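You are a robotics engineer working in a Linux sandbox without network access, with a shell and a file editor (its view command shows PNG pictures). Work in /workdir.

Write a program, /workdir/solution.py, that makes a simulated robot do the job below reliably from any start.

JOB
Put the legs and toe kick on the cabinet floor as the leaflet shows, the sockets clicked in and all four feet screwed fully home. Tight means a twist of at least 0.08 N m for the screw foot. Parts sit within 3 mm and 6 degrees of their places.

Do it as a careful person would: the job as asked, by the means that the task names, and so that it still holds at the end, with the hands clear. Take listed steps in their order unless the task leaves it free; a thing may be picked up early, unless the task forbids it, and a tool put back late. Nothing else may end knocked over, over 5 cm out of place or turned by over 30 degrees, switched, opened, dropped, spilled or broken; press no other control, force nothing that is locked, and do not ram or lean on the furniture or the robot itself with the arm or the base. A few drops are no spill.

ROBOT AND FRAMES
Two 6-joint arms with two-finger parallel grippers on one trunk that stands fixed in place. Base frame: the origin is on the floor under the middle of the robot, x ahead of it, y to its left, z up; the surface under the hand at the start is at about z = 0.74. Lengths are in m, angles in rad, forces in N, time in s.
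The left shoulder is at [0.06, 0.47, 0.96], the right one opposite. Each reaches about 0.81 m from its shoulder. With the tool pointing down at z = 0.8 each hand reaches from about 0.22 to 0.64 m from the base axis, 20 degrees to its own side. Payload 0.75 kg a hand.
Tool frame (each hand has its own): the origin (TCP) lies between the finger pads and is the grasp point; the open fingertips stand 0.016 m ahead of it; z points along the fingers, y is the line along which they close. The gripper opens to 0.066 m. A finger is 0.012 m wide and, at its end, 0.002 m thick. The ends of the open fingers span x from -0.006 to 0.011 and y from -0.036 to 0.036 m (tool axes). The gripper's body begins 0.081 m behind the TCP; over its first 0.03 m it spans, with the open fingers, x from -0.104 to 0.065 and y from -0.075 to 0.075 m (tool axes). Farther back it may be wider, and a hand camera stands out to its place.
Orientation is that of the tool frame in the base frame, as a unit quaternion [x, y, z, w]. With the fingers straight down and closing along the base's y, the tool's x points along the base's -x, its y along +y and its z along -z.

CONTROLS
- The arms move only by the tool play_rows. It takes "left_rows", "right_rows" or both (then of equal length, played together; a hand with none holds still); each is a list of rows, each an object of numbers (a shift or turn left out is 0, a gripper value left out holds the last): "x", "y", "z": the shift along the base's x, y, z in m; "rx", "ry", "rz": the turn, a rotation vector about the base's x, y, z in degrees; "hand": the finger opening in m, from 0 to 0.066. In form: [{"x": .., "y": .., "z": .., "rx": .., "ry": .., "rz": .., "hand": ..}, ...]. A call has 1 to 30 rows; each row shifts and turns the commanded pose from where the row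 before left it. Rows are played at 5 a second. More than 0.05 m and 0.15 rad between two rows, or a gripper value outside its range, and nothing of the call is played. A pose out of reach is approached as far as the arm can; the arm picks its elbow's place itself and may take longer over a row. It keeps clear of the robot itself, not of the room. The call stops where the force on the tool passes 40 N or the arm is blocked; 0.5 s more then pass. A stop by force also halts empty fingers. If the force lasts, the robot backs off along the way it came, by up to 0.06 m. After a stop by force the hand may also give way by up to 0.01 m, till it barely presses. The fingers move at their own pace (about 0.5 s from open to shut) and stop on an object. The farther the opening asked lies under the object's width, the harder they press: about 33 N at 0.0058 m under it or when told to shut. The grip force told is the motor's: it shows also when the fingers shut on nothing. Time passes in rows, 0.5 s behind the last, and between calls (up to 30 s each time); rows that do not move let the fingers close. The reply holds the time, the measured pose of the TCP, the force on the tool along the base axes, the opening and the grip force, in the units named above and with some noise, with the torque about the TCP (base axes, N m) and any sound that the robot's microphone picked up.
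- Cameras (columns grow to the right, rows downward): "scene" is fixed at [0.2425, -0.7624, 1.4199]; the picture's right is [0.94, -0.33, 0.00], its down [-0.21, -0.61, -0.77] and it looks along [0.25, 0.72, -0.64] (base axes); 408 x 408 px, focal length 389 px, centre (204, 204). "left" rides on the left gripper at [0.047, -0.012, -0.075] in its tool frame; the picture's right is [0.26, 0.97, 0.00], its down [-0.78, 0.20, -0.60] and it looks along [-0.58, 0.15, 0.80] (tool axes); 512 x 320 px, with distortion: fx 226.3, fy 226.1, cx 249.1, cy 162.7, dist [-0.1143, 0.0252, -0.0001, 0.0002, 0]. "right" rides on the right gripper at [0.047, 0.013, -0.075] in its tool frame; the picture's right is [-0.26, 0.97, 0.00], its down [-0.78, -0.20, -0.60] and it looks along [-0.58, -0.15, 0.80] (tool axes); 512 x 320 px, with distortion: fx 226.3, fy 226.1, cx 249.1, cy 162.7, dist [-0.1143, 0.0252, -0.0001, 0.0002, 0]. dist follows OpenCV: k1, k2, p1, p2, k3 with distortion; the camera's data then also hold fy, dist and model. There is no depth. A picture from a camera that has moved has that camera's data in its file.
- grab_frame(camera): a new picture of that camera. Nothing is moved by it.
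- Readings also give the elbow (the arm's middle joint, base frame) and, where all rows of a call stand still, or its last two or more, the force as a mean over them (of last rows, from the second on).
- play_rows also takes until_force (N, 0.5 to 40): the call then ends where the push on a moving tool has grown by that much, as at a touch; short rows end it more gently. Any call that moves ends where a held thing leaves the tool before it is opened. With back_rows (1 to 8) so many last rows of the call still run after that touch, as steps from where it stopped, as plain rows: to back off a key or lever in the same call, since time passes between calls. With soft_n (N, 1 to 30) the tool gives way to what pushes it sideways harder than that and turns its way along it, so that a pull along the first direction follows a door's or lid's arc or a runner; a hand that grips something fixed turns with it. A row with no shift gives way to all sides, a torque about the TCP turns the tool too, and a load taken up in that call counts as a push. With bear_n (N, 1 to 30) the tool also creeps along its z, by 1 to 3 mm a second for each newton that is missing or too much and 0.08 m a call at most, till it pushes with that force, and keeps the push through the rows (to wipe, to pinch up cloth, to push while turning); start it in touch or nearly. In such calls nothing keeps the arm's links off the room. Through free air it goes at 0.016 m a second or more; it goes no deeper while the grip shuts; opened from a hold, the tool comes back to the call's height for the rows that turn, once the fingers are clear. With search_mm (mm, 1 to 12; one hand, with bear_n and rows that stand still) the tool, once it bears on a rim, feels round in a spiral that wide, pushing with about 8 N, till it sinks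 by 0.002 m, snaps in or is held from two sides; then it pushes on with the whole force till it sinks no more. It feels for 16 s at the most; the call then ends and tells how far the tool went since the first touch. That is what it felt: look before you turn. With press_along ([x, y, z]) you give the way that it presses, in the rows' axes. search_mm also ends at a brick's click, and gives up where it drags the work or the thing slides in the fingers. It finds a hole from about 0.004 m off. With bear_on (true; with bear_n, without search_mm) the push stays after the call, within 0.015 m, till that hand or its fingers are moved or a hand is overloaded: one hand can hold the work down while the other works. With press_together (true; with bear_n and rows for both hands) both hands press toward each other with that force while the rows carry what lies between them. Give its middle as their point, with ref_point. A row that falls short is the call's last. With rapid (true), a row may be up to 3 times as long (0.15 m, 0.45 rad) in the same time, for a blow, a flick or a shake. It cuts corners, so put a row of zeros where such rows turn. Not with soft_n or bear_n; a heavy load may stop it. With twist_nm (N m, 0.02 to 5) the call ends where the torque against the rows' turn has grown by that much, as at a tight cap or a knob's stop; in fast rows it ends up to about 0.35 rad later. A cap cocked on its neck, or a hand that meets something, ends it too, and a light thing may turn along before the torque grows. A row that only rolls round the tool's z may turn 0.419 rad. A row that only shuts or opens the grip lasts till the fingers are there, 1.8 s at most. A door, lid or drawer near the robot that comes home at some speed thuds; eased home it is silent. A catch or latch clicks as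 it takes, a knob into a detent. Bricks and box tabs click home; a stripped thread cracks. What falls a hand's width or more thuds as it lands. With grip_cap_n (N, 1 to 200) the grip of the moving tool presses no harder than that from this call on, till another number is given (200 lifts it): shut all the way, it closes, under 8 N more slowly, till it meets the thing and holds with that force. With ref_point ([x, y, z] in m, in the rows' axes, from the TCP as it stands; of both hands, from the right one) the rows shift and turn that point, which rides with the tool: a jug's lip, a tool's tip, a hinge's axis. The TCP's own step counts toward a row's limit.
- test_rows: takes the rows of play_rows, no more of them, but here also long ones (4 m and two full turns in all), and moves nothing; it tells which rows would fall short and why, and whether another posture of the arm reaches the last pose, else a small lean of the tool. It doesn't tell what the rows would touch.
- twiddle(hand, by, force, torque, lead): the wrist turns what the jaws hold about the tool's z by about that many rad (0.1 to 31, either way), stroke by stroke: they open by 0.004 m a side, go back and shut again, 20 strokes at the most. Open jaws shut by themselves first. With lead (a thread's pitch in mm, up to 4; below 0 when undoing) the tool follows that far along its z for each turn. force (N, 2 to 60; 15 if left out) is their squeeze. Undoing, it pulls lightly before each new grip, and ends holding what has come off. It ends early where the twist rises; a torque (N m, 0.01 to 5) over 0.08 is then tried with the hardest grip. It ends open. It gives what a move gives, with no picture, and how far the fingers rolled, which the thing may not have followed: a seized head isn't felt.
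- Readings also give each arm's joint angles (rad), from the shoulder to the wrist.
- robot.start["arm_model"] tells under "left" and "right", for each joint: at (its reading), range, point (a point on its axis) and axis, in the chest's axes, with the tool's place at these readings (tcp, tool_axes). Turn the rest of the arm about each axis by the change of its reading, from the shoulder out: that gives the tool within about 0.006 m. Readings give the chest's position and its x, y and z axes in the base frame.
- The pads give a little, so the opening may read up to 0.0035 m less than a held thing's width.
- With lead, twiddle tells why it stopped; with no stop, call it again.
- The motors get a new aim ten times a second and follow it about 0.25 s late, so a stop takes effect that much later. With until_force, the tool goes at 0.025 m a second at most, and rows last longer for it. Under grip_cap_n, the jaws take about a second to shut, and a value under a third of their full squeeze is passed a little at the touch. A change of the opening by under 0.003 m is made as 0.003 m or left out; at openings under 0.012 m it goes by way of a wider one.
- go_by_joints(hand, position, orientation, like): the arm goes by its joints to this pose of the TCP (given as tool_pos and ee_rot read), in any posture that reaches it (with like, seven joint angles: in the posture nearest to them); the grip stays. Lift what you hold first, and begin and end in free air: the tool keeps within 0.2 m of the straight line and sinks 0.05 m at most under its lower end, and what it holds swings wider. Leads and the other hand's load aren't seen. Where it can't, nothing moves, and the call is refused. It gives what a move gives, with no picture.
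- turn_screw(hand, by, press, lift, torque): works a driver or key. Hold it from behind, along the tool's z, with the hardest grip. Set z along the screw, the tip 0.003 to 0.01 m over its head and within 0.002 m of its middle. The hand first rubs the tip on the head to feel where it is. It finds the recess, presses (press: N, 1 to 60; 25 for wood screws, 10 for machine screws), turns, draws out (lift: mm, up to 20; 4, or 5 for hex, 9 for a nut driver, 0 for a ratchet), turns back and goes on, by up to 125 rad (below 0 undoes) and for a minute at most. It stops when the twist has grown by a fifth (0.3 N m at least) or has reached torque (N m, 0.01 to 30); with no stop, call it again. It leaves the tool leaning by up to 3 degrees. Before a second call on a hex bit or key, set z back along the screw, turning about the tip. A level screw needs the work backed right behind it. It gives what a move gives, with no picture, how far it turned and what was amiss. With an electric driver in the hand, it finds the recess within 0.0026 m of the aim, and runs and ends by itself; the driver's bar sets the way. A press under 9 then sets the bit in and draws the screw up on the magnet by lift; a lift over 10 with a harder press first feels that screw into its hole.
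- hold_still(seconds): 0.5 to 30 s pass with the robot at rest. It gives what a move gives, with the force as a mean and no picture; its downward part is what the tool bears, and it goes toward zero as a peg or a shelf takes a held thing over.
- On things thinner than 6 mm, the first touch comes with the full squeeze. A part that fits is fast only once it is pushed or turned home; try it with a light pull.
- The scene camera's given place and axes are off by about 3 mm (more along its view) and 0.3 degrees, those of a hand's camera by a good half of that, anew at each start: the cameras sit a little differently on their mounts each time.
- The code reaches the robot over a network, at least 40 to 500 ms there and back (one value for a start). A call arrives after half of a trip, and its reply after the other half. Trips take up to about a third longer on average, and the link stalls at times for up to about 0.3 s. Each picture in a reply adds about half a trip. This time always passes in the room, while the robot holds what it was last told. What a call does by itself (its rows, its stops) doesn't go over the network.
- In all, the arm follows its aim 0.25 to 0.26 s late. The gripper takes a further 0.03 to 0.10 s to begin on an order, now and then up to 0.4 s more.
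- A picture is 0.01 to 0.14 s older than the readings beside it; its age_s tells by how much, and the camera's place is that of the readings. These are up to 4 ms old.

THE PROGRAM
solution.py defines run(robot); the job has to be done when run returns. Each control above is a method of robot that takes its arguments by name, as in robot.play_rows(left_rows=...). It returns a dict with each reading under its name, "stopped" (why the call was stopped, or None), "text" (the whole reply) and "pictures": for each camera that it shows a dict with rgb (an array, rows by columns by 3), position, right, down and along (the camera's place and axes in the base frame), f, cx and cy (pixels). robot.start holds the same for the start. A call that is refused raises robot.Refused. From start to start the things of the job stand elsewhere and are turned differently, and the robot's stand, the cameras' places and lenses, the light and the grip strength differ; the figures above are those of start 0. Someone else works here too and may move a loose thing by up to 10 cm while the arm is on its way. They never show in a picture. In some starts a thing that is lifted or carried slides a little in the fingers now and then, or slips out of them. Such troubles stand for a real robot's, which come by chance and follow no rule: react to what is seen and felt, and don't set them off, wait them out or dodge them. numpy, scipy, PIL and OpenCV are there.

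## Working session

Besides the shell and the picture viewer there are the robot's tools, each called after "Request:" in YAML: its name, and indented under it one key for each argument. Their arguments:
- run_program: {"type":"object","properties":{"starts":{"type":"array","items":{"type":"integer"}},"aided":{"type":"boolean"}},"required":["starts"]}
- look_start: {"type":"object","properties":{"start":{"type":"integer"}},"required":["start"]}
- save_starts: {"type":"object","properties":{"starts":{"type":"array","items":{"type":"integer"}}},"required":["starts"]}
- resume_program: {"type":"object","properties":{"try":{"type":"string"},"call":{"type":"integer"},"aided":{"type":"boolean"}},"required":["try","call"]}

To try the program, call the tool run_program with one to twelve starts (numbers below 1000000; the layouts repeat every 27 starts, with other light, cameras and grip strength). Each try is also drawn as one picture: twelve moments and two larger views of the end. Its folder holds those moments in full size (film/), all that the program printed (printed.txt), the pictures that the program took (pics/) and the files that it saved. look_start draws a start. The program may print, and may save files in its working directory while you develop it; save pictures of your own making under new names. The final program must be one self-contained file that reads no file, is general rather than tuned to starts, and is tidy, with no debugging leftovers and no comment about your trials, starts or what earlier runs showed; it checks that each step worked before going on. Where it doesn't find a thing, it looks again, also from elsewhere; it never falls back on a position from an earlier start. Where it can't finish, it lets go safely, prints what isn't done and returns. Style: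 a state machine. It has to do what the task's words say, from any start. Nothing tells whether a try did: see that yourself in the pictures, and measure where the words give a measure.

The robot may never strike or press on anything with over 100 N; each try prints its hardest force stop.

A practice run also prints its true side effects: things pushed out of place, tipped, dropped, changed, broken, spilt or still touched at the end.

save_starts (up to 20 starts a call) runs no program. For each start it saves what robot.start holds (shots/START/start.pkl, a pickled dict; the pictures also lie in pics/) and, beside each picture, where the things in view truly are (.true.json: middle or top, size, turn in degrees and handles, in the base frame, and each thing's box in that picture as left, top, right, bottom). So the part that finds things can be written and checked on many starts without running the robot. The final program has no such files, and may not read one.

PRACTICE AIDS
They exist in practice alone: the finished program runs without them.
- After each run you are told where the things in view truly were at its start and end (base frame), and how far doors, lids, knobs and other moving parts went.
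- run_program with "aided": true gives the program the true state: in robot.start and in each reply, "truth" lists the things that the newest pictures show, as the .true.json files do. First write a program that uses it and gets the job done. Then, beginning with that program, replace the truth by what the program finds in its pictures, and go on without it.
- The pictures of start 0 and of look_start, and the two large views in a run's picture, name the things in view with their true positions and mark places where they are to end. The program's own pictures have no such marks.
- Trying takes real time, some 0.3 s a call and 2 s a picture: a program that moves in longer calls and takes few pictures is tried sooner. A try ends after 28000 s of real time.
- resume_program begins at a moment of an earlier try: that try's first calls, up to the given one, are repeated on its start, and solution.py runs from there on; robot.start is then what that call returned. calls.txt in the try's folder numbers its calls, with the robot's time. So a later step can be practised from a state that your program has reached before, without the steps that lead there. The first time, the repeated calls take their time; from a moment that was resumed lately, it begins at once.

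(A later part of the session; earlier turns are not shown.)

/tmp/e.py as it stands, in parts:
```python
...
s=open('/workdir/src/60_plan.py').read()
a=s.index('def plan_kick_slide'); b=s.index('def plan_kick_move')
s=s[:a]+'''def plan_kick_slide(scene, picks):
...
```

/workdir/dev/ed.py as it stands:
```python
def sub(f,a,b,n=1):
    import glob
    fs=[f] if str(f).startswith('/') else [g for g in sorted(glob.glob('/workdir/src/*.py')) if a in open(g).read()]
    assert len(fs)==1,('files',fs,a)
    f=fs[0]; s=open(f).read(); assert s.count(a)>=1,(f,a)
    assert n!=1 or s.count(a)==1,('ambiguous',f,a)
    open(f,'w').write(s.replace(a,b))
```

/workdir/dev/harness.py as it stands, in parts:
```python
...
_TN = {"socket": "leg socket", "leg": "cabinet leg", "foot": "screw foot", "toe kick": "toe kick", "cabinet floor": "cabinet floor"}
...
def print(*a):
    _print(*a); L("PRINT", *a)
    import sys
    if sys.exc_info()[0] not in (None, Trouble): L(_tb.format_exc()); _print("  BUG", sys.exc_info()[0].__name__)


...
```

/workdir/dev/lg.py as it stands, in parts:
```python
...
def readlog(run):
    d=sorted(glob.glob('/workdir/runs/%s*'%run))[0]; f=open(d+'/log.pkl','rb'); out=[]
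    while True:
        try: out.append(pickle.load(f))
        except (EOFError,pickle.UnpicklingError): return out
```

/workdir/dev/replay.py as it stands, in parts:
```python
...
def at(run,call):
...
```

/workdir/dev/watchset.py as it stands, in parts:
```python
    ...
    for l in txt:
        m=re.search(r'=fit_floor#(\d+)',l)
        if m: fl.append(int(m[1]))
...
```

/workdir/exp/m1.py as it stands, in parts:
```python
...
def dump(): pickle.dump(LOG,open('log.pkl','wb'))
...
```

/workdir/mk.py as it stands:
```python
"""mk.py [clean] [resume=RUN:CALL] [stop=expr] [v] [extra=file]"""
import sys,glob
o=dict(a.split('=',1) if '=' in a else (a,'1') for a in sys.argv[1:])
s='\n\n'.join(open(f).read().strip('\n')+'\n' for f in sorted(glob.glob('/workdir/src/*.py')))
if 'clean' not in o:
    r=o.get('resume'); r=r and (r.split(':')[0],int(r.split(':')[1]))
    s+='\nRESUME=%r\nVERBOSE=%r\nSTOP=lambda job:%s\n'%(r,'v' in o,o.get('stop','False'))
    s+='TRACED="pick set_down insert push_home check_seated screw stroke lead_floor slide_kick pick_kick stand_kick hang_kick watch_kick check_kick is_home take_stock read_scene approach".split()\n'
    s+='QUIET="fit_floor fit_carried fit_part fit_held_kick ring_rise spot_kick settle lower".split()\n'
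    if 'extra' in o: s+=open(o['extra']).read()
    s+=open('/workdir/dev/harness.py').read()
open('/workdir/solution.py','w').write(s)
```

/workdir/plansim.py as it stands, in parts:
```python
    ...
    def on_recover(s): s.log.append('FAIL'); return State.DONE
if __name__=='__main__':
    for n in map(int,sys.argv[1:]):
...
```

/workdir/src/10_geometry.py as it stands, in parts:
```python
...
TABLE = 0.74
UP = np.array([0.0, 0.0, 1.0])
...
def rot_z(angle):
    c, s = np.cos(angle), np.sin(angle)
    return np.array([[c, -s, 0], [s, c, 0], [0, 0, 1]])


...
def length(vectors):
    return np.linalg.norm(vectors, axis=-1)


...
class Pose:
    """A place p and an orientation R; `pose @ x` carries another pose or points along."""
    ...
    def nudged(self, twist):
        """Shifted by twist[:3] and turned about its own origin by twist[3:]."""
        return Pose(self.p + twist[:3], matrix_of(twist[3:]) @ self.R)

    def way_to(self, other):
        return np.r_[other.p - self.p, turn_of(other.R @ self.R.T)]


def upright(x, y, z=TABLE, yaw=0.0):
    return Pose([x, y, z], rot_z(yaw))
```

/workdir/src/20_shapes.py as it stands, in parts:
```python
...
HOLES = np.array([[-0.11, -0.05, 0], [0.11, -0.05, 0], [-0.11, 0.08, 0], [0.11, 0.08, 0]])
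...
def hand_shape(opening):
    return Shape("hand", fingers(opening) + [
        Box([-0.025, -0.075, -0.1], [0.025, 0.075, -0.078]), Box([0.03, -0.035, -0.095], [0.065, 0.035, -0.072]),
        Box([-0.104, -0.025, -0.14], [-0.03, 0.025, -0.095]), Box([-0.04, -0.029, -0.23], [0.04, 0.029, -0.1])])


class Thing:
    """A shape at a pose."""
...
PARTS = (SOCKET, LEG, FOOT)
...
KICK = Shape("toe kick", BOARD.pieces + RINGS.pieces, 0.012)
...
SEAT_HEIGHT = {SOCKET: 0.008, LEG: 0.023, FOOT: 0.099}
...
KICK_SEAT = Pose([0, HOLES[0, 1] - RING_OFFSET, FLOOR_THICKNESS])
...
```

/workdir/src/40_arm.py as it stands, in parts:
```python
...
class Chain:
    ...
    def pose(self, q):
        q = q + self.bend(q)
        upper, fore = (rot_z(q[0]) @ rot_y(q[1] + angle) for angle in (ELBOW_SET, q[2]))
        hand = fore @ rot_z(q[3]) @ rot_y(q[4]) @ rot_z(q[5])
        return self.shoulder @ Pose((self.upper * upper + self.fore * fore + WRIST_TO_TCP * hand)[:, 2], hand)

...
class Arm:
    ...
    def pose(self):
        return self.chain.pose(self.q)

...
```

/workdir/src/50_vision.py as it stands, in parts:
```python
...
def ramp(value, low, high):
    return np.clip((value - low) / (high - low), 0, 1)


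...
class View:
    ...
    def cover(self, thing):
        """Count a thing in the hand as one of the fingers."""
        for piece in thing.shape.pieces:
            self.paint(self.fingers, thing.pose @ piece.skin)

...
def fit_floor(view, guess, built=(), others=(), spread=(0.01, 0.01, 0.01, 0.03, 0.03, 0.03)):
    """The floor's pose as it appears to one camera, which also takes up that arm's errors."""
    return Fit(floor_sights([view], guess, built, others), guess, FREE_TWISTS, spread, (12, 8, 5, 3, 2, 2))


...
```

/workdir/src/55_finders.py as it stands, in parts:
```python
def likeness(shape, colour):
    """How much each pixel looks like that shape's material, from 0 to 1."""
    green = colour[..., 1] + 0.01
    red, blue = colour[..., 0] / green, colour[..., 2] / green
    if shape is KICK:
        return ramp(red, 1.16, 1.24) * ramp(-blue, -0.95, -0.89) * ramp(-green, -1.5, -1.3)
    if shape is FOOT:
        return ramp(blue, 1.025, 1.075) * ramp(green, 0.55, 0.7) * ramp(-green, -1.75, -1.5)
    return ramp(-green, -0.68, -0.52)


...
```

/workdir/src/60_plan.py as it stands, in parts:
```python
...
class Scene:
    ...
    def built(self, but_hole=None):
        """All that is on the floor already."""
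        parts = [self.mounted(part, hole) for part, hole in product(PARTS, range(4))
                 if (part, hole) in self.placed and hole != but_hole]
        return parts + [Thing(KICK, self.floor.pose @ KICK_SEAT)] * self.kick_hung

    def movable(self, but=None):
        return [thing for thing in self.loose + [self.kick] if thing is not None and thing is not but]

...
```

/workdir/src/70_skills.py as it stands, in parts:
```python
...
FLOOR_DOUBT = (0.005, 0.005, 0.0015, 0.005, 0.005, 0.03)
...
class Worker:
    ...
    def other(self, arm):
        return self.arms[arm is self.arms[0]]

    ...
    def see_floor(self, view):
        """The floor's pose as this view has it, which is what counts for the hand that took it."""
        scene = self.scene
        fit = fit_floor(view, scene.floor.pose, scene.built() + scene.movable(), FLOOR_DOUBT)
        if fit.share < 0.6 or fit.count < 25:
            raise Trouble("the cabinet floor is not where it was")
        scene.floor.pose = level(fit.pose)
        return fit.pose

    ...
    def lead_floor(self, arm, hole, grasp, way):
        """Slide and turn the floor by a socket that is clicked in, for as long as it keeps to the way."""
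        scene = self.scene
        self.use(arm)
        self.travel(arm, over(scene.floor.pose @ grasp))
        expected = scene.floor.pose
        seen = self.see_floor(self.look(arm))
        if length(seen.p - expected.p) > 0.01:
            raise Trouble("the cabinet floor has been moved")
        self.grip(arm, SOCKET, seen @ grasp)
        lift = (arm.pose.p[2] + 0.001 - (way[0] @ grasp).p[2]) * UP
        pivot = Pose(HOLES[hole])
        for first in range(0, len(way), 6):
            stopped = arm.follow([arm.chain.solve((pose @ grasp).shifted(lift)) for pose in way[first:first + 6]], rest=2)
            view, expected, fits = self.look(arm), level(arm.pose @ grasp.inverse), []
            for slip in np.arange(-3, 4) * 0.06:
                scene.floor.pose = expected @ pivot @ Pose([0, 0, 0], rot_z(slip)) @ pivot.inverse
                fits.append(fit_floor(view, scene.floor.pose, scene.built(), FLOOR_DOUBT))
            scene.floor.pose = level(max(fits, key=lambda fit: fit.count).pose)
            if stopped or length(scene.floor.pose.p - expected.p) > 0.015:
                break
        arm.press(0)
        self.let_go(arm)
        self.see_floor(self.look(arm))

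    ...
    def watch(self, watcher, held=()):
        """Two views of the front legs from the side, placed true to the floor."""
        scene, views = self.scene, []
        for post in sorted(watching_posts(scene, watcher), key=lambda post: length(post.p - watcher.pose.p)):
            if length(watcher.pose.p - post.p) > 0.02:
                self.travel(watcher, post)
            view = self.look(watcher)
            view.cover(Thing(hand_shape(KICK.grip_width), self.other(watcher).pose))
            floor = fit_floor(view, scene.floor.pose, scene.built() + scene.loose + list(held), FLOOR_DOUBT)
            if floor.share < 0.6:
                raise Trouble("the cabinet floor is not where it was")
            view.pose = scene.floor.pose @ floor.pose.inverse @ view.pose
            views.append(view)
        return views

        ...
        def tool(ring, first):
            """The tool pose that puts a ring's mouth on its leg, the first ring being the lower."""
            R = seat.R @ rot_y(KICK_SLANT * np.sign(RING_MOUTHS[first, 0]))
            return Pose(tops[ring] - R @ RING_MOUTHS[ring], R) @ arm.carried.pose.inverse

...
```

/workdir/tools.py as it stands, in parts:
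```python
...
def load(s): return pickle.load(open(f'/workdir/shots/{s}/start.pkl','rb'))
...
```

```bash
cd /workdir; cat src/40_arm.py; cat dev/harness.py dev/replay.py dev/ed.py dev/s.sh
```

```text
# ---------------------------------------------------------------- arms

UPPER_ARM, ELBOW_SET = np.hypot(0.05955, 0.3), np.arctan2(0.05955, 0.3)
FOREARM, WRIST_TO_TCP = 0.3, 0.1997
JOINT_LOW = np.array([-2.9, -1.2, 0.42, -2.9, -1.7, -2.95])
JOINT_HIGH = np.array([2.9, 1.24, 2.9, 2.9, 2.1, 2.95])
SHOULDER_MOST, WRIST_LEAST = 1.21, 0.11
# The straighter the elbow, the larger is the force that the joints' friction reads as.
ELBOW_LEAST, ELBOW_STRETCHED, ELBOW_ON_THE_WAY = 0.58, 0.8, 0.84
STIFFNESS = np.array([32, 200, 170, 7.8, 28, 7.8])
RELUCTANCE = np.array([0.05, 0.1, 0.04, 0.03, 0.03, 0.01])
QUIVER = 0.001 * UP    # a row that shifts this little makes the arm take up small turns in full
OPEN = 0.066
# How far the true arm may differ from its readings: joint zeros, bending under its own weight,
# link lengths, lean and place of the shoulder, place and aim of the camera.
ERROR_SPREAD = np.repeat([0.02, 0.05, 0.02, 0.01, 0.003, 0.006, 0.006, 0.002, 0.005], [3, 3, 2, 2, 2, 2, 3, 3, 3])


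def weight_on(q):
    """Measures of the gravity torque on the second to fifth joint."""
    upper, fore = q[1] + ELBOW_SET, q[1] + q[2]
    hand = np.cos(q[4]) * np.sin(fore) + np.sin(q[4]) * np.cos(q[3]) * np.cos(fore)
    elbow = 1.27 * FOREARM * np.sin(fore) + 0.054 * hand
    return np.array([2.05 * UPPER_ARM * np.sin(upper) + elbow, elbow,
                     -np.sin(q[3]) * np.sin(q[4]) * np.sin(fore),
                     np.cos(q[4]) * np.cos(q[3]) * np.sin(fore) + np.sin(q[4]) * np.cos(fore)])


def sag(q):
    """How far the joints hang beyond their aim."""
    return np.array([0, 0.005 + 0.026 * weight_on(q)[0], 0.006, 0, 0, 0])


def stiction(q):
    """How far the aim must lead a joint before it moves."""
    return np.array([0.003, 0.008 + 0.014 * weight_on(q)[0], 0.006, 0.003, 0.003, 0.004])


class Chain:
    """Kinematics of one arm, from its joint readings to its tool, with a set of errors."""

    def __init__(self, side, errors=0 * ERROR_SPREAD):
        self.errors = errors
        self.shoulder = Pose(errors[14:17] + [0.06, 0.47 * side, 0.96], matrix_of([*errors[12:14], 0]))
        self.upper, self.fore = UPPER_ARM + errors[10], FOREARM + errors[11]

    def bend(self, q):
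        return self.errors[:6] + np.r_[0, self.errors[6:10] * (weight_on(q) - [0.6, 0.35, 0, 0]), 0]

    def pose(self, q):
        q = q + self.bend(q)
        upper, fore = (rot_z(q[0]) @ rot_y(q[1] + angle) for angle in (ELBOW_SET, q[2]))
        hand = fore @ rot_z(q[3]) @ rot_y(q[4]) @ rot_z(q[5])
        return self.shoulder @ Pose((self.upper * upper + self.fore * fore + WRIST_TO_TCP * hand)[:, 2], hand)

    def wrist(self, q):
        return self.pose(q) @ [0, 0, -WRIST_TO_TCP]

    def solve(self, pose):
        """Joint readings for a tool pose, elbow up; a stretched arm if it is too far."""
        pose = self.shoulder.inverse @ pose
        wrist = pose @ [0, 0, -WRIST_TO_TCP]
        cosine = (wrist @ wrist - self.upper ** 2 - self.fore ** 2) / (2 * self.upper * self.fore)
        elbow = np.arccos(np.clip(cosine, -1, 1))
        upper = (np.arctan2(length(wrist[:2]), wrist[2])
                 - np.arctan2(self.fore * np.sin(elbow), self.upper + self.fore * np.cos(elbow)))
        swing = np.arctan2(wrist[1], wrist[0])
        hand = (rot_z(swing) @ rot_y(upper + elbow)).T @ pose.R
        q = np.array([swing, upper - ELBOW_SET, elbow + ELBOW_SET, np.arctan2(hand[1, 2], hand[0, 2]),
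                      np.arccos(np.clip(hand[2, 2], -1, 1)), np.arctan2(hand[2, 1], -hand[2, 0])])
        return q - self.bend(q - self.bend(q))

    def joints(self, pose, elbow=0.0):
        """As solve, but None where the arm cannot take that pose with its elbow bent so far."""
        q = self.solve(pose)
        return q if np.all((q > JOINT_LOW) & (q < JOINT_HIGH)) and q[2] > elbow else None

    def slopes(self, q, tip=Pose([0, 0, 0])):
        """How a frame on the tool shifts and turns with each joint."""
        here = self.pose(q) @ tip
        return np.array([here.way_to(self.pose(q + 1e-4 * d) @ tip) / 1e-4 for d in np.eye(6)]).T


def camera_pose(picture):
    axes = np.array([picture["right"], picture["down"], picture["along"]], float).T
    return Pose(picture["position"], Rotation.from_matrix(axes).as_matrix())


class Arm:
    """One arm: its readings, and moves that allow for the sag and friction of its joints."""

    def __init__(self, robot, name):
        self.robot, self.name = robot, name
        self.side = 1 if name == "left" else -1
        self.ideal = self.chain = Chain(self.side)
        self.heard, self.mat = "", None
        self.carried = None  # a Thing whose pose is in the tool frame
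        self.note(robot.start)
        self.mount = self.ideal.pose(self.q).inverse @ camera_pose(robot.start["pictures"][name])
        self.aim, self.lead = self.q - sag(self.q), np.zeros(6)
        self.adrift = True   # the commanded pose is not known exactly, as after a stop

    def note(self, reply):
        self.q = self.ideal.solve(Pose(reply[self.name + "_tool_pos"],
                                       Rotation.from_quat(reply[self.name + "_ee_rot"]).as_matrix()))
        self.opening = reply[self.name + "_opening"]
        self.force = np.array(reply.get(self.name + "_mean force", reply[self.name + "_contact_force"]))
        self.heard += " ".join(line for line in reply["text"].split("\n") if "heard" in line)

    @property
    def pose(self):
        return self.chain.pose(self.q)

    @property
    def body(self):
        """Points on the hand and its load, in the tool frame."""
        if not self.carried:
            return hand_shape(OPEN).skin
        return np.vstack([hand_shape(self.carried.shape.grip_width).skin, self.carried.skin])

    def camera_on(self, chain):
        """The camera's pose in the tool frame."""
        return self.mount.nudged(chain.errors[17:])

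    def stance(self, place, tilt=0.0):
        """Tool pose at a place, fingers down but tilted away from the shoulder."""
        away = place - self.chain.shoulder.p
        return Pose(place, rot_z(np.arctan2(away[1], away[0])) @ rot_y(-tilt) @ DOWN)

    def viewpoint(self, target, height, tilt, spin, lean=0):
        """A tool pose at a height from which the camera sees a spot of the table past the fingers.

        The angles are in degrees and mirrored for the right arm; the tilt grows until the arm reaches.
        """
        target = np.array([*target[:2], TABLE])
        for angle in np.radians(np.arange(tilt, 70, 5)):
            R = self.stance(target, angle).R @ rot_x(np.radians(lean * self.side)) @ rot_z(np.radians(-spin * self.side))
            eye, sight = R @ self.mount.p, R @ self.mount.R @ [0, -0.3, 1]
            pose = Pose(target - eye - sight * (TABLE - height - eye[2]) / sight[2], R)
            if self.chain.joints(pose, ELBOW_ON_THE_WAY) is not None:
                return pose
        return None

    def engage(self):
        """Command a known pose, which all later rows count from."""
        self.aim, self.lead, self.adrift = self.q - sag(self.q), np.zeros(6), False
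        pose = self.ideal.pose(self.aim)
        self.note(self.robot.go_by_joints(hand=self.name, position=pose.p.tolist(),
                                          orientation=Rotation.from_matrix(pose.R).as_quat().tolist()))

    def play(self, aims, hand=None, rest=0, **options):
        """Command these joint aims one after another; returns why that was stopped, if it was."""
        steps, last = [], self.aim
        for aim in aims:
            way = self.ideal.pose(last).way_to(self.ideal.pose(aim))
            turn = 0.13 if abs(aim - last)[:5].any() else 0.3
            count = 1 + int(max(length(way[:3]) / 0.04, length(way[3:]) / turn, abs(aim - last).max() / turn))
            steps += list(np.linspace(last, aim, count + 1)[1:])
            last = aim
        if rest:
            steps += [self.ideal.solve(self.ideal.pose(last).shifted(QUIVER))] + [last] * rest
        for first in range(0, len(steps), 30):
            rows = []
            for aim in steps[first:first + 30]:
                way = self.ideal.pose(self.aim).way_to(self.ideal.pose(aim))
                rows.append(dict(zip(("x", "y", "z", "rx", "ry", "rz"), np.r_[way[:3], np.degrees(way[3:])].tolist())))
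                self.lead = np.clip(self.lead + aim + sag(aim) - self.aim - sag(self.aim), -stiction(aim), stiction(aim))
                self.aim = aim
            if hand is not None:
                rows[0]["hand"] = float(hand)
            reply = self.robot.play_rows(**{self.name + "_rows": rows}, **options)
            self.note(reply)
            if reply["stopped"]:
                self.aim, self.lead, self.adrift = self.q.copy(), np.zeros(6), True
            if self.carried and self.opening < self.carried.shape.grip_width - 0.006:
                lost, self.carried = self.carried, None
                raise Trouble(f"the {lost.shape.name} slipped out of the {self.name} hand")
            if reply["stopped"]:
                return reply["stopped"]
        return None

    def stairs(self, path):
        """The path as (joints, heading), with shoulder and elbow taking turns where the arm is stretched.

        There their friction reads as a force that stops the arm, unless both bear the same way:
        up (heading -1) or down (1). Small changes of the elbow, which hardly shift the tool, are left out.
        """
        def with_arm(q, shoulder, elbow):
            moved = np.r_[q[0], shoulder, elbow, q[3:]]
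            return self.chain.solve(self.chain.pose(q).shifted(self.chain.wrist(moved) - self.chain.wrist(q)))

        steps = [(self.q, 0)]
        for q in path:
            last = steps[-1][0]
            if min(last[2], q[2]) > ELBOW_STRETCHED - 0.02:
                steps.append((q, 0))
                continue
            if abs(q - last)[2] < 0.03:
                q = with_arm(q, q[1] + (q - last)[2] / 2, last[2])
            marks = np.linspace(last, q, 2 + int(abs(q - last)[2] / 0.08))
            for before, after in zip(marks, marks[1:]):
                corner = with_arm(after, *np.minimum(before, after)[1:3])
                for heading, start, end in ((-1, before, corner), (1, corner, after)):
                    if (way := abs(end - start)[1:3].max()) > 0.0015:
                        steps += [steps[-1]] + [(start, heading)] * 2 if steps[-1][1] != heading else []
                        steps += [(step, heading) for step in np.linspace(start, end, 2 + int(way / 0.025))[1:]]
            steps.append((q, steps[-1][1]))
        return steps[1:]

    def follow(self, path, **options):
        """Bring the joints themselves along a path, by aims that lead them."""
        aims, last, aim, lead = [], self.q, self.aim, self.lead
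        for q, heading in self.stairs(path):
            moves = abs(q - last) > 0.0015
            needed = np.where(moves, np.sign(q - last) * stiction(q), lead)
            if heading:
                needed[1:3] = heading * np.where(moves, stiction(q), np.maximum(heading * lead, 0.6 * stiction(q)))[1:3]
            aim = aim + (q - last) * moves + 0.85 * (needed - lead) - (sag(q) - sag(last))
            aims.append(aim)
            last, lead = np.where(moves, q, last), needed
        stopped = self.play(aims, **options)
        if not stopped:
            self.lead = lead
        return stopped

    def line(self, start, goal, step=0.02):
        """Joint path for a straight way of the tool, or None if part of it is out of reach."""
        way = start.way_to(goal)
        count = 1 + int(max(length(way[:3]) / step, length(way[3:]) / 0.12))
        path = [self.chain.joints(start.nudged(way * (i + 1) / count)) for i in range(count)]
        return None if any(q is None for q in path) else path

    def move(self, goal, step=0.02, **options):
        path = self.line(self.pose, goal, step)
        if path is None:
            raise Trouble(f"the {self.name} arm does not reach a pose")
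        return self.follow(path, **options)

    def settle(self, goal, tip=(0, 0, 0), within=0.0012, tries=4):
        """Correct until a tip on the tool is where the goal puts it; returns the miss.

        The joints do not take small steps well, so a slight lean is accepted to spare them.
        """
        tip = Pose(tip)
        weights = np.array([1, 1, 0.4] + [0.04 + 0.4 * length(tip.p[:2])] * 3)
        for left in range(tries, -1, -1):
            miss = weights * (self.pose @ tip).way_to(goal @ tip)
            if length(miss) < within or not left:
                return length(miss)
            slopes = weights[:, None] * self.chain.slopes(self.q, tip)
            step = np.linalg.solve(slopes.T @ slopes + np.diag(RELUCTANCE ** 2), slopes.T @ miss)
            self.follow([self.q + step], rest=1)

    def lower(self, goal, tip, stride=0.005):
        """Steer a tip straight down, step by step, until it is held up; returns the height that is left."""
        def height():
            return (self.pose @ tip - goal @ tip)[2]

        while (before := height()) > 0.0015:
            step = min(stride, before + 0.001)
            R = self.pose.nudged(0.3 * self.pose.way_to(goal)).R
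            if self.move(Pose(goal @ tip + (before - step) * UP - R @ tip, R), step=0.003, rest=1):
                break
            if before - height() < 0.25 * step:
                break
        return height()

    def set_fingers(self, opening):
        self.play([], hand=opening, rest=3)

    def press(self, force):
        """Press straight down with about this force, from where the tool is; 0 eases off."""
        give = -self.chain.slopes(self.q)[2] / STIFFNESS
        lead = np.sign(give * force) * stiction(self.q) * (abs(give) > 2e-4)
        return self.play([self.q - sag(self.q) + give * force + lead], rest=2)

    def roll(self, angle):
        """Turn the last joint alone to this reading."""
        return self.play([np.r_[self.aim[:5], angle]])

    def turn_pressing(self, force, rolls, twist):
        """Keep up a push along the fingers while the last joint goes through these readings, or until it meets a twist."""
        return self.press(0.7 * force) or self.play([self.aim] * 3 + [np.r_[self.aim[:5], roll] for roll in rolls],
                                                    bear_n=force, twist_nm=twist)




# ================================================================ development harness
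import pickle as _pk, time as _time, os as _os, traceback as _tb
np.set_printoptions(precision=1, suppress=True, linewidth=200)
_SH = {"cabinet floor": FLOOR, "socket": SOCKET, "leg": LEG, "foot": FOOT, "toe kick": KICK}
_TN = {"socket": "leg socket", "leg": "cabinet leg", "foot": "screw foot", "toe kick": "toe kick", "cabinet floor": "cabinet floor"}
_LOG = open("log.txt", "w")
_print = print
_depth = [0]


def L(*a):
    _print("  " * _depth[0] + " ".join(str(x) for x in a), file=_LOG, flush=True)


def print(*a):
    _print(*a); L("PRINT", *a)
    import sys
    if sys.exc_info()[0] not in (None, Trouble): L(_tb.format_exc()); _print("  BUG", sys.exc_info()[0].__name__)


class Proxy:
    def __init__(s, robot, n=0):
        s.r, s.start, s.Refused, s.n, s.truth, s.clock = robot, robot.start, robot.Refused, n, robot.start.get("truth"), 0
        s.f = open("log.pkl", "wb"); _pk.dump(("start", n, {}, dict(robot.start)), s.f)

    def __getattr__(s, name):
        def call(**k):
            try:
                rep = getattr(s.r, name)(**k)
            except s.Refused as e:
                L("REFUSED", name, e); raise
            s.n += 1; s.clock = rep.get("clock", s.clock)
            if rep.get("truth"): s.truth = rep["truth"]
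            _pk.dump((name, s.n, k, dict(rep)), s.f); s.f.flush()
            extra = [l for l in rep["text"].split("\n") if "heard" in l or "short" in l or "reach" in l]
            if name != "grab_frame":
                a = "left" if "left_rows" in k or k.get("hand") == "left" else "right"
                rows = k.get(a + "_rows", [])
                if VERBOSE or rep["stopped"] or extra:
                    L("#%d t%.0f" % (s.n, s.clock), a[0], len(rows), {x: y for x, y in k.items() if "rows" not in x and name == "play_rows"} or "", "p", np.array(rep[a + "_tool_pos"]) * 1e3,
                      "F", np.array(rep.get(a + "_mean force", rep[a + "_contact_force"])), "M", np.array(rep[a + "_moment"]) * 100,
                      "o%.1f" % (rep[a + "_opening"] * 1e3), rep["stopped"] or "", *extra)
            else:
                s.pic = s.n
            return rep
        return call


def _P(p): return None if p is None else (p.p, p.R)
def _T(t): return None if t is None else (t.shape.name, _P(t.pose))
def _t(d): return None if d is None else Thing(_SH[d[0]], Pose(*d[1]))


def export(job):
    sc = job.scene
    return dict(state=job.state.name, table=sc.table and (sc.table.middle-sc.table.half,sc.table.middle+sc.table.half), origin=job.origin and [_P(p) for p in job.origin], floor=_T(sc.floor), kick=_T(sc.kick), rack=sc.rack and _P(sc.rack.pose), loose=[_T(t) for t in sc.loose],
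                placed=[(p.name, h) for p, h in sc.placed], tight=set(sc.tight), hung=sc.kick_hung, down=sc.kick_down, turned=list(sc.turned),
                arms=[dict(errors=a.chain.errors, mat=a.mat, carried=_T(a.carried), q=a.q, opening=a.opening, mount=_P(a.mount), aim=a.aim, lead=a.lead, adrift=a.adrift) for a in job.arms])


def restore(job, d):
    sc = job.scene; sc.table = Box(*(d.get("table") or ([.25,-.6,0],[1,.6,2]))); job.origin = d.get("origin") and tuple(p and Pose(*p) for p in d["origin"])
    job.state = State[d["state"]]; sc.floor, sc.kick, sc.loose = _t(d["floor"]), _t(d["kick"]), [_t(t) for t in d["loose"]]
    sc.rack = d["rack"] and Thing(Shape("rack", [Box([0, -0.16, 0], [0.09, 0.16, 0.03])]), Pose(*d["rack"]))
    sc.placed = {(_SH[n], h) for n, h in d["placed"]}; sc.tight = set(d.get("tight", ())); sc.kick_hung = d["hung"]; sc.kick_down = d.get("down", d["hung"]); sc.turned = d.get("turned", [0.0] * 4)
    for a, e in zip(job.arms, d["arms"]):
        a.chain = Chain(a.side, e["errors"]); a.mat, a.carried, a.q, a.opening, a.mount, a.aim, a.lead = e["mat"], _t(e["carried"]), e["q"], e["opening"], Pose(*e["mount"]), e["aim"], e["lead"]; a.adrift = e.get("adrift", True)


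def _fmt(x):
    if isinstance(x, Arm): return x.name[0].upper()
    if isinstance(x, Thing): return "%s@%s" % (x.shape.name, _fmt(x.pose))
    if isinstance(x, Pose): return "<%s y%.1f l%.1f>" % (x.p * 1e3, np.degrees(x.yaw), np.degrees(min(x.lean, np.pi - x.lean)))
    if isinstance(x, Shape): return x.name
    if isinstance(x, Fit): return "%s share %.2f n %d" % (_fmt(x.pose), x.share, x.count)
    if isinstance(x, View): return "view"
    if isinstance(x, np.ndarray): return str(x * 1e3)
    if isinstance(x, (list, tuple)): return "[%d]" % len(x) if len(x) > 4 else "[" + ",".join(map(_fmt, x)) + "]"
    if isinstance(x, float): return '%.1f' % (x * 1e3)
    return str(x)


def _traced(owner, name, quiet=False):
    get, put = (owner.__getitem__, owner.__setitem__) if isinstance(owner, dict) else (lambda n: getattr(owner, n), lambda n, v: setattr(owner, n, v))
    try: f = get(name)
    except (KeyError, AttributeError): return

    def g(*a, **k):
        if not quiet: L(">", name, *[_fmt(x) for x in a if not isinstance(x, Worker)], "#%d" % _PX.n)
        _depth[0] += 1
        try:
            r = f(*a, **k)
        finally:
            _depth[0] -= 1
        if r is not None or quiet: L("  =" if not quiet else "=" + name + "#%d" % _PX.n, _fmt(r))
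        return r
    put(name, g)


for _n in TRACED: _traced(Job, _n)
for _n in QUIET: _traced(globals(), _n, True); _traced(Arm, _n, True)


def run(robot):
    global _PX
    d = None
    if RESUME:
        n, d = [c for c in _pk.load(open("/workdir/runs/%s/ck.pkl" % RESUME[0], "rb")) if c[0] == RESUME[1]][-1]
        if "pictures" not in robot.start or len(robot.start["pictures"]) < 3:
            robot.start["pictures"] = load_start(RESUME[0])["pictures"]
    _PX = Proxy(robot, RESUME[1] if RESUME else 0)
    job, cks, t0 = Job(_PX), [], _time.process_time()
    if d: restore(job, d)
    while job.state is not State.DONE:
        cks.append((_PX.n, export(job))); _pk.dump(cks, open("ck.pkl", "wb"))
        L("STEP", job.state.name, "call", _PX.n, "t%.0f cpu%.0f" % (_PX.clock, _time.process_time() - t0))
        if STOP(job): break
        try:
            job.step()
        except Exception:
            L(_tb.format_exc()); raise
    L("END call", _PX.n, "t%.0f cpu%.0f" % (_PX.clock, _time.process_time() - t0))
    _print("troubles", job.troubles, "calls", _PX.n)


def load_start(name):
    return _pk.load(open("/workdir/runs/%s/log.pkl" % name, "rb"))[3]
"""helpers: job,view = at(RUN, call) rebuilds the scene of the last checkpoint before a call and the view taken at that call"""
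import sys,glob,pickle,os,numpy as np,cv2
sys.path[:0]=['/workdir/dev','/workdir']
from lg import readlog
from tools import *
np.set_printoptions(precision=1,suppress=True,linewidth=190)
exec(compile(''.join(open(f).read()+'\n' for f in sorted(glob.glob('/workdir/src/*.py'))),'src','exec'))
_h=open('/workdir/dev/harness.py').read()
exec(_h[_h.index('_SH = '):_h.index('_LOG =')]); exec(_h[_h.index('def _P('):_h.index('def _traced')])
_logs={}
def logof(run):
    if run not in _logs: _logs[run]=readlog(run)
    return _logs[run]
def startof(run):
    s=dict(logof(run)[0][3])
    if len(s.get('pictures',{}))<3: s['pictures']=load(int(sorted(glob.glob('/workdir/runs/%s*'%run))[0].split('start')[-1]))['pictures']
    return s
def at(run,call):
    d=sorted(glob.glob('/workdir/runs/%s*'%run))[0]; n0,ck=[c for c in pickle.load(open(d+'/ck.pkl','rb')) if c[0]<call][-1]
    class R: start=startof(run)
    job=Job(R); restore(job,ck); view=None
    for name,n,k,r in logof(run)[1:]:
        if n<=n0 or n>call: continue
        if name=='grab_frame':
            if k['camera']!='scene':
                view=View(job.arms[k['camera']=='right'],r['pictures'][k['camera']]); view.truth=r.get('truth'); view.n=n
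        else:
            job.arms['right_rows' in k or k.get('hand')=='right'].note(r)
    return job,view
def draw(v,items,g=.6,k=2,im=None):
    im=(255*np.clip(v.colour/2.6,0,1)**g).astype(np.uint8) if im is None else im; im=up(im,k)
    for sh,po in items:
        P,N=sh.outline(po.inverse@v.pose.p)
        for u in v.pixels(po@P):
            if abs(u).max()<2000: cv2.circle(im,tuple(np.round(((u+.5)*k-.5)*4).astype(int).tolist()),4,(255,0,0),-1,cv2.LINE_AA,2)
    return im
def grid(ims,n,k=1):
    ims=list(ims)
    while len(ims)%n: ims.append(ims[0]*0)
    im=np.vstack([np.hstack(ims[i:i+n]) for i in range(0,len(ims),n)]); save(cv2.resize(im,None,fx=k,fy=k,interpolation=cv2.INTER_AREA) if k!=1 else im,'a.png')
fmt=_fmt
def stock(run,call):
    """job and the views of the take_stock that begins at that call (first round)"""
    cs=[n for name,n,k,r in logof(run)[1:] if name=='grab_frame' and n>call][:12]
    job,_=at(run,cs[0]); vs=[]
    for c in cs:
        _,v=at(run,c); v.arm=job.arms[v.arm.name=='right']; vs.append(v)
    return job,vs
def sub(f,a,b,n=1):
    import glob
    fs=[f] if str(f).startswith('/') else [g for g in sorted(glob.glob('/workdir/src/*.py')) if a in open(g).read()]
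    assert len(fs)==1,('files',fs,a)
    f=fs[0]; s=open(f).read(); assert s.count(a)>=1,(f,a)
    assert n!=1 or s.count(a)==1,('ambiguous',f,a)
    open(f,'w').write(s.replace(a,b))
#!/bin/bash
# short log
grep "STEP\|PRINT\|^> \|stopped\|END\|REFUSED\|Error" $(ls -d /workdir/runs/$1* | head -1)/log.txt | cut -c1-${2:-150}
```

```bash
cd /workdir; cat > /tmp/e1.py <<'EOF'
exec(open('/workdir/dev/ed.py').read())
sub(0,"fit_floor(view, scene.floor.pose, scene.built() + scene.movable(), FLOOR_DOUBT)","fit_floor(view, scene.floor.pose, scene.built(), scene.movable(), FLOOR_DOUBT)")
sub(0,"fit_floor(view, scene.floor.pose, scene.built(), FLOOR_DOUBT)","fit_floor(view, scene.floor.pose, scene.built(), spread=FLOOR_DOUBT)")
sub(0,"fit_floor(view, scene.floor.pose, scene.built() + scene.loose + list(held), FLOOR_DOUBT)","fit_floor(view, scene.floor.pose, scene.built(), scene.loose + list(held), FLOOR_DOUBT)")
sub(0,"ramp(green, 0.55, 0.7)","ramp(green, 0.48, 0.6)")
sub('/workdir/mk.py',"fit_held_kick","fit_raised_kick fit_kick")
EOF
python /tmp/e1.py; cat dev/lg.py; cat tools.py; grep -c "=fit_floor" runs/040_*/log.txt; python - <<'EOF'
import sys; sys.path[:0]=['/workdir/dev','/workdir']
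from lg import readlog
l=readlog('040_start11')
for name,n,k,r in l:
    if n==602:
        for t in r['truth']: print(t)
EOF
cat dev/watcheval.py | head -50
```

```text
import pickle,glob,sys,numpy as np
def readlog(run):
    d=sorted(glob.glob('/workdir/runs/%s*'%run))[0]; f=open(d+'/log.pkl','rb'); out=[]
    while True:
        try: out.append(pickle.load(f))
        except (EOFError,pickle.UnpicklingError): return out
import pickle, json, numpy as np, cv2
from PIL import Image
def load(s): return pickle.load(open(f'/workdir/shots/{s}/start.pkl','rb'))
def truth(s):
    seen={}
    for c in ['scene','left','right']:
        for t in json.load(open(f'/workdir/shots/{s}/pics/000_{c}.true.json'))['things']:
            seen[(t['name'],tuple(t['centre']))]=t
    return list(seen.values())
def up(img,k,box=None,interp=cv2.INTER_CUBIC):
    if box: img=img[box[1]:box[3],box[0]:box[2]]
    return cv2.resize(img,None,fx=k,fy=k,interpolation=interp)
def save(img,name): Image.fromarray(img).save('/workdir/v/'+name)
runs/040_start1/log.txt:50
runs/040_start10/log.txt:84
runs/040_start11/log.txt:67
runs/040_start12/log.txt:88
runs/040_start13/log.txt:106
runs/040_start14/log.txt:112
runs/040_start2/log.txt:222
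runs/040_start3/log.txt:88
runs/040_start6/log.txt:90
runs/040_start7/log.txt:90
runs/040_start8/log.txt:112
runs/040_start9/log.txt:76
{'name': 'cabinet floor', 'centre': [0.364, -0.006, 0.749], 'size': [0.304, 0.24, 0.018], 'yaw': -88.0, 'tilt': 0, 'foot_top_z': [0.74, 0.758]}
{'name': 'cabinet leg', 'centre': [0.309, 0.102, 0.806], 'size': [0.032, 0.032, 0.085], 'yaw': 64.0, 'tilt': 0, 'foot_top_z': [0.763, 0.848]}
{'name': 'cabinet leg', 'centre': [0.44, 0.107, 0.806], 'size': [0.032, 0.032, 0.085], 'yaw': 78.0, 'tilt': 0, 'foot_top_z': [0.763, 0.848]}
{'name': 'cabinet leg', 'centre': [0.318, -0.117, 0.806], 'size': [0.032, 0.032, 0.085], 'yaw': 24.0, 'tilt': 0, 'foot_top_z': [0.763, 0.848]}
{'name': 'cabinet leg', 'centre': [0.448, -0.113, 0.806], 'size': [0.032, 0.032, 0.085], 'yaw': -168.0, 'tilt': 0, 'foot_top_z': [0.763, 0.848]}
{'name': 'toe kick', 'centre': [0.302, -0.008, 0.799], 'size': [0.304, 0.064, 0.082], 'yaw': -88.0, 'tilt': 0, 'foot_top_z': [0.758, 0.84]}
{'name': 'leg socket', 'centre': [0.44, 0.107, 0.768], 'size': [0.056, 0.056, 0.041], 'yaw': -149.0, 'tilt': 0, 'foot_top_z': [0.747, 0.788]}
{'name': 'leg socket', 'centre': [0.31, 0.102, 0.768], 'size': [0.056, 0.056, 0.041], 'yaw': -156.0, 'tilt': 0, 'foot_top_z': [0.747, 0.788]}
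{'name': 'leg socket', 'centre': [0.447, -0.113, 0.768], 'size': [0.056, 0.056, 0.041], 'yaw': -144.0, 'tilt': 0, 'foot_top_z': [0.747, 0.788]}
{'name': 'leg socket', 'centre': [0.318, -0.118, 0.768], 'size': [0.056, 0.056, 0.041], 'yaw': 104.0, 'tilt': 0, 'foot_top_z': [0.747, 0.788]}
{'name': 'screw foot', 'centre': [0.311, 0.101, 0.888], 'size': [0.048, 0.048, 0.034], 'yaw': 65.0, 'tilt': 0, 'foot_top_z': [0.871, 0.905]}
{'name': 'screw foot', 'centre': [0.318, -0.117, 0.847], 'size': [0.048, 0.048, 0.034], 'yaw': 75.0, 'tilt': 0, 'foot_top_z': [0.83, 0.864]}
{'name': 'screw foot', 'centre': [0.43, -0.521, 0.757], 'size': [0.048, 0.048, 0.034], 'yaw': 168.0, 'tilt': 0, 'foot_top_z': [0.74, 0.774]}
{'name': 'screw foot', 'centre': [0.448, -0.113, 0.847], 'size': [0.048, 0.048, 0.034], 'yaw': 116.0, 'tilt': 0, 'foot_top_z': [0.83, 0.864]}
exec(open('/workdir/dev/replay.py').read())
W=pickle.load(open('/tmp/watch.pkl','rb'))
def truth_kick(T):
    kk=[t for t in T if t['name']=='toe kick'][0]; f=[t for t in T if t['name']=='cabinet floor'][0]
    F=upright(*f['centre'][:2],yaw=np.radians(f['yaw']))
    legs=[np.array(t['centre']) for t in T if t['name']=='cabinet leg']
    if len(legs)==4:
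        L=[min(legs,key=lambda p:length(p[:2]-h[:2])) for h in F@HOLES]; d=L[1]-L[0]+L[3]-L[2]; yaw=np.arctan2(d[1],d[0])
        F=upright(*(np.mean(L,0)-rot_z(yaw)@HOLES.mean(0))[:2],yaw=yaw)
    return (F@KICK_SEAT).inverse@np.array(kk['centre'])-[0,.026,.041], kk['yaw']-np.degrees(F.yaw), kk['tilt']
def case(run,kind,cs):
    vs=[]
    for c in cs:
        job,v=at(run,c); vs.append(v)
    sc=job.scene; w=job.arms[vs[0].arm.name=='right']; arm=job.other(w); kick=None
    for v in vs: v.arm=w; v.cover(Thing(hand_shape(KICK.grip_width), arm.pose))
    if kind=='held':
        n0=[c[0] for c in pickle.load(open('/workdir/runs/%s/ck.pkl'%run,'rb')) if c[0]<cs[0]][-1]
        r=[r for name,n,k,r in logof(run)[1:] if n>n0 and name=='play_rows' and r[arm.name+'_opening']<.013][0]
        tool=Pose(r[arm.name+'_tool_pos'],Rotation.from_quat(r[arm.name+'_ee_rot']).as_matrix())
        g=min([kick_grasp(0,t,f) for t in np.radians(np.arange(-40,41,10)) for f in (0,np.pi)],key=lambda g:length((sc.kick.pose@g).way_to(tool)[3:]))
        kick=Thing(KICK,arm.pose@g.inverse); sc.kick=None
    return job,arm,vs,kick
def place(job,vs,kick,old=False):
    sc=job.scene; fs=[]
    for v in vs:
        v.update(); held=[kick] if kick else []
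        fl=fit_floor(v,sc.floor.pose,*(((),sc.built()+sc.loose+held) if old else (sc.built(),sc.loose+held)),FLOOR_DOUBT); v.pose=sc.floor.pose@fl.pose.inverse@v.pose; fs.append(fl)
    return fs
def cases(kind,step=1):
    seen={}
    for run,k,cs in W:
        if k==kind:
            seen[run]=seen.get(run,0)+1
            if run=='040_start2' and seen[run]%4!=1 and kind=='held': continue
            yield (run,cs)+case(run,k,cs)
```

```bash
cd /workdir; cat > dev/flooreval.py <<'EOF'
exec(open('/workdir/dev/replay.py').read())
import re
def things_of(T):
    f=[t for t in T if t['name']=='cabinet floor'][0]
    F=upright(*f['centre'][:2],yaw=np.radians(f['yaw']))
    S=[np.array(t['centre']) for t in T if t['name']=='leg socket' and abs(t['centre'][2]-.768)<.002]
    S=[(h,p) for h in range(4) for p in S if length((F@HOLES[h]-p)[:2])<.005]
    if len(S)>=2:
        A=np.array([HOLES[h] for h,p in S]);B=np.array([p for h,p in S]); a=A-A.mean(0); b=B-B.mean(0)
        yaw=np.arctan2((a[:,0]*b[:,1]-a[:,1]*b[:,0]).sum(),(a[:,:2]*b[:,:2]).sum())
        F=upright(*(B.mean(0)-rot_z(yaw)@A.mean(0))[:2],yaw=yaw)
    built,others,held=[],[],[]
    for t in T:
        for sh in PARTS:
            if t['name']==_TN[sh.name]:
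                p=np.array(t['centre'])-sh.height/2*UP
                hs=[h for h in range(4) if length((F@HOLES[h]-p)[:2])<.005 and p[2]-TABLE-SEAT_HEIGHT[sh]<.003]
                if hs: built.append(Thing(sh,F@Pose(HOLES[hs[0]]+(p[2]-TABLE)*UP)))
                else: (others if p[2]<TABLE+.019 else held).append(Thing(sh,Pose(p)))
        if t['name']=='toe kick':
            k=Pose(t['centre'],rot_z(np.radians(t['yaw'])))@Pose([0,-.026,-.041])
            (built if length(k.p-(F@KICK_SEAT).p)<.005 else others).append(Thing(KICK,k))
    return F,built,others,held
if __name__=='__main__':
  out=[]
  rng=np.random.default_rng(0)
  for run in ['040_start%d'%s for s in (3,6,8,11,13,14)]:
    txt=open('/workdir/runs/%s/log.txt'%run).read()
    txt=txt[txt.index('STEP SOCKETS'):]
    cs=sorted({int(c) for c in re.findall(r'=fit_floor#(\d+)',txt)})
    for c in cs:
        job,v=at(run,c)
        if v is None or v.n!=c or not v.truth or not any(t['name']=='cabinet floor' for t in v.truth): continue
        F,built,others,held=things_of(v.truth)
        for t in held: v.cover(t)
        v.cover(Thing(hand_shape(KICK.grip_width), job.other(v.arm).pose))
        G=F.nudged(np.r_[rng.normal(0,.002,2),0,0,0,rng.normal(0,.01)])
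        D=G@F.inverse
        b=[Thing(t.shape,D@t.pose) for t in built]
        row=[run,c,len(built),len(held)]
        hole=min(HOLES,key=lambda h:length((F@h-v.tool.p)[:2]))+.07*UP
        for sp in (FLOOR_DOUBT,(.003,.003,.0008,.003,.003,.015),(.002,.002,.0005,.002,.002,.01)):
            f=fit_floor(v,G,b,others,sp)
            row.append((f.share,f.count,F.way_to(f.pose),f.pose@hole-F@hole))
        out.append(row)
  pickle.dump(out,open('/tmp/fe.pkl','wb'))
EOF
time python dev/flooreval.py; cat > /tmp/s.py <<'EOF'
import pickle,numpy as np
np.set_printoptions(precision=1,suppress=True,linewidth=190)
o=pickle.load(open('/tmp/fe.pkl','rb')); print(len(o))
for k in (4,5,6):
    e=np.array([np.linalg.norm(r[k][2][:2]) for r in o])*1e3; z=np.array([r[k][2][2] for r in o])*1e3; y=np.degrees([r[k][2][5] for r in o]); s=np.array([r[k][3] for r in o])*1e3
    P=lambda a:np.percentile(a,[50,90,99,100])
    print('xy',P(e),'z',P(abs(z)),'yaw',P(abs(y)),'seat xy',P(np.linalg.norm(s[:,:2],axis=1)),'z',P(abs(s[:,2])),'share',np.percentile([r[k][0]*100 for r in o],[0,1,5,50]),'n',np.percentile([r[k][1] for r in o],[0,1,5,50]))
for r in sorted(o,key=lambda r:-np.linalg.norm(r[4][2][:2]))[:12]:
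    print(r[:4],*['%.2f %d %s %s |'%(x[0],x[1],x[2][:3]*1e3,x[3]*1e3) for x in (r[4],r[6])])
EOF
python /tmp/s.py
```

```text
401
xy [4.  6.1 7.  7.8] z [0.6 1.3 2.8 3.3] yaw [0.2 0.6 0.7 1.8] seat xy [4.1 6.5 7.5 7.6] z [0.8 1.7 3.  4.8] share [53.  77.  85.8 96.2] n [ 89.3 103.6 146.  288. ]
xy [4.  6.1 6.9 7.7] z [0.5 1.1 1.9 2.8] yaw [0.2 0.6 0.7 1. ] seat xy [4.1 6.5 7.4 7.5] z [0.6 1.5 2.1 3.2] share [38.4 75.1 85.9 96. ] n [ 62.5  96.  147.7 288. ]
xy [4.  6.1 6.8 7.7] z [0.4 0.9 1.4 2. ] yaw [0.2 0.6 0.7 1.3] seat xy [4.1 6.5 7.3 7.5] z [0.5 1.2 1.6 2.2] share [34.2 72.  86.  95.9] n [ 49.1 102.  148.  288.3]
['040_start14', 434, 9, 0] 0.97 420 [ 5.8 -5.2 -1.8] [ 6.1 -4.6 -2.5] | 0.97 420 [ 5.2 -4.7 -0.9] [ 5.8 -4.2 -1.2] |
['040_start11', 602, 11, 1] 0.82 103 [-7.4 -0.6  3. ] [-6.4  2.5 -1.2] | 0.38 49 [-7.7  0.2  0.8] [-6.6  1.1  0.2] |
['040_start14', 387, 8, 0] 0.94 335 [ 5.5 -4.5 -0.8] [ 6.2 -4.3 -0.5] | 0.93 333 [ 5.3 -4.5 -0.4] [ 6.1 -4.2 -0.2] |
['040_start14', 422, 8, 0] 0.98 385 [ 5.5 -4.4 -0.3] [ 6.3 -4.  -0.3] | 0.98 386 [ 5.4 -4.2 -0.1] [ 6.2 -3.9 -0. ] |
['040_start14', 401, 8, 0] 0.96 382 [ 5.5 -4.4 -0.6] [ 6.3 -4.  -0.6] | 0.96 380 [ 5.3 -4.2 -0.3] [ 6.2 -3.9 -0.3] |
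['040_start14', 1129, 13, 0] 0.96 338 [ 4.8 -5.1 -0.1] [ 5.9 -4.5 -0.1] | 0.96 337 [ 4.7 -5.   0.1] [ 5.8 -4.3  0.1] |
['040_start14', 769, 13, 0] 0.97 343 [ 5.1 -4.7 -0.4] [ 5.9 -4.2 -0.5] | 0.97 342 [ 5.  -4.5 -0.1] [ 5.8 -4.1 -0.1] |
['040_start14', 407, 8, 0] 0.98 386 [ 5.3 -4.5 -0.2] [ 6.2 -4.  -0.2] | 0.98 385 [ 5.2 -4.3 -0. ] [ 6.1 -3.9  0. ] |
['040_start14', 835, 13, 0] 0.98 349 [ 5.4 -4.3 -0.2] [ 6.  -4.  -0.2] | 0.98 347 [ 5.2 -4.2 -0.1] [ 6.  -3.9  0. ] |
['040_start14', 958, 13, 0] 0.96 348 [ 5.4 -4.2 -0.4] [ 6.2 -3.8 -0.4] | 0.96 349 [ 5.2 -4.  -0.2] [ 6.2 -3.6 -0.1] |
['040_start14', 896, 13, 0] 0.94 334 [ 5.3 -4.3 -0.2] [ 6.  -3.9 -0.2] | 0.94 334 [ 5.2 -4.2 -0. ] [ 6.  -3.8  0. ] |
['040_start14', 195, 3, 0] 0.99 291 [ 4.9 -4.6  0.1] [ 6.  -3.9  0. ] | 0.99 292 [ 4.9 -4.6  0.1] [ 6.  -3.9  0. ] |
real	0m34.346s
user	0m33.386s
sys	0m1.076s
```

```bash
cd /workdir; cat > /tmp/s.py <<'EOF'
import pickle,numpy as np
np.set_printoptions(precision=1,suppress=True,linewidth=190)
o=pickle.load(open('/tmp/fe.pkl','rb')); print(len(o))
med={r[0]:np.median([x[4][2] for x in o if x[0]==r[0]],0) for r in o}
for k in (4,5,6):
    d=np.array([r[k][2]-med[r[0]] for r in o])
    e=np.linalg.norm(d[:,:2],axis=1)*1e3; z=d[:,2]*1e3; y=np.degrees(d[:,5]); s=np.array([r[k][3]-med[r[0]][:3] for r in o])*1e3
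    P=lambda a:np.percentile(a,[50,90,99,100])
    print('xy',P(e),'z',P(abs(z)),'yaw',P(abs(y)),'seat xy',P(np.linalg.norm(s[:,:2],axis=1)),'z',P(abs(s[:,2])))
for r in sorted(o,key=lambda r:-np.linalg.norm((r[4][2]-med[r[0]])[:2]))[:8]:
    print(r[:4],*['%.2f %d %s %s |'%(x[0],x[1],(x[2]-med[r[0]])[:3]*1e3,(x[3]-med[r[0]][:3])*1e3) for x in (r[4],r[5])])
for r in sorted(o,key=lambda r:r[4][0])[:6]:
    print(r[:4],*['%.2f %d %s %s |'%(x[0],x[1],(x[2]-med[r[0]])[:3]*1e3,(x[3]-med[r[0]][:3])*1e3) for x in (r[4],r[5])])
EOF
python /tmp/s.py
```

```text
401
xy [0.4 1.1 2.7 6.1] z [0.6 1.2 2.7 3.2] yaw [0.1 0.2 0.5 2. ] seat xy [0.7 1.5 2.6 8.8] z [0.7 1.7 3.1 4.5]
xy [0.4 1.  2.5 5.9] z [0.5 1.1 1.8 2.8] yaw [0.1 0.2 0.5 1.3] seat xy [0.7 1.4 2.3 4.9] z [0.6 1.5 2.2 3.2]
xy [0.4 0.9 1.5 6.1] z [0.4 0.9 1.4 1.9] yaw [0.1 0.2 0.5 0.9] seat xy [0.7 1.3 2.2 5.1] z [0.5 1.2 1.7 2.2]
['040_start14', 613, 11, 1] 0.64 103 [-6.1 -0.6  2.5] [-4.   2.7 -1.2] | 0.38 62 [-5.9 -0.3  1.7] [-4.5  1.   0.7] |
['040_start14', 189, 3, 0] 0.53 97 [-6.1  0.5  2.9] [-8.6 -1.8  4.5] | 0.51 90 [-3.   0.1  0.5] [-3.6 -0.3  0.6] |
['040_start11', 602, 11, 1] 0.82 103 [-5.6 -0.2  3.1] [-4.6  2.9 -1.1] | 0.53 65 [-5.9  0.3  1.7] [-4.3  2.3 -0.2] |
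['040_start3', 405, 9, 0] 0.95 421 [ 2.8  1.3 -3.2] [ 2.2  1.2 -3.7] | 0.95 421 [ 2.5  1.1 -2.8] [ 2.1  1.  -3.2] |
['040_start8', 528, 8, 0] 0.97 376 [ 2.2 -1.6 -3.2] [ 1.6 -1.4 -3.8] | 0.96 374 [ 1.7 -1.2 -2.6] [ 1.4 -1.  -3.1] |
['040_start14', 536, 11, 0] 0.72 157 [-2.6 -0.   1.5] [-3.3 -0.2  0.7] | 0.75 162 [-2.5 -0.1  1.4] [-3.  -0.3  0.9] |
['040_start6', 515, 9, 0] 0.90 337 [ 0.8 -2.4 -2.7] [ 0.5 -1.8 -3.2] | 0.92 344 [ 0.6 -1.6 -1.8] [ 0.5 -1.3 -2.2] |
['040_start3', 388, 8, 0] 0.96 368 [ 2.   0.6 -1.6] [ 1.9  0.6 -1.7] | 0.95 364 [ 1.7  0.4 -1.1] [ 1.8  0.3 -1.1] |
['040_start14', 189, 3, 0] 0.53 97 [-6.1  0.5  2.9] [-8.6 -1.8  4.5] | 0.51 90 [-3.   0.1  0.5] [-3.6 -0.3  0.6] |
['040_start14', 613, 11, 1] 0.64 103 [-6.1 -0.6  2.5] [-4.   2.7 -1.2] | 0.38 62 [-5.9 -0.3  1.7] [-4.5  1.   0.7] |
['040_start14', 536, 11, 0] 0.72 157 [-2.6 -0.   1.5] [-3.3 -0.2  0.7] | 0.75 162 [-2.5 -0.1  1.4] [-3.  -0.3  0.9] |
['040_start3', 425, 10, 0] 0.77 176 [-0.7 -0.4 -0.1] [-0.1 -1.4 -1.4] | 0.73 167 [-0.5 -0.4 -0.1] [ 0.2 -1.1 -0.7] |
['040_start6', 602, 10, 1] 0.77 89 [ 0.2 -0.2  0.7] [ 0.7 -0.3  0.9] | 0.76 88 [ 0.3 -0.2  0.6] [ 0.6 -0.3  0.6] |
['040_start3', 414, 9, 1] 0.78 126 [ 0.3 -0.2 -0.2] [ 1.4 -1.6 -1.9] | 0.81 129 [ 0.1 -0.3 -0.1] [ 0.9 -1.2 -1.1] |
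```

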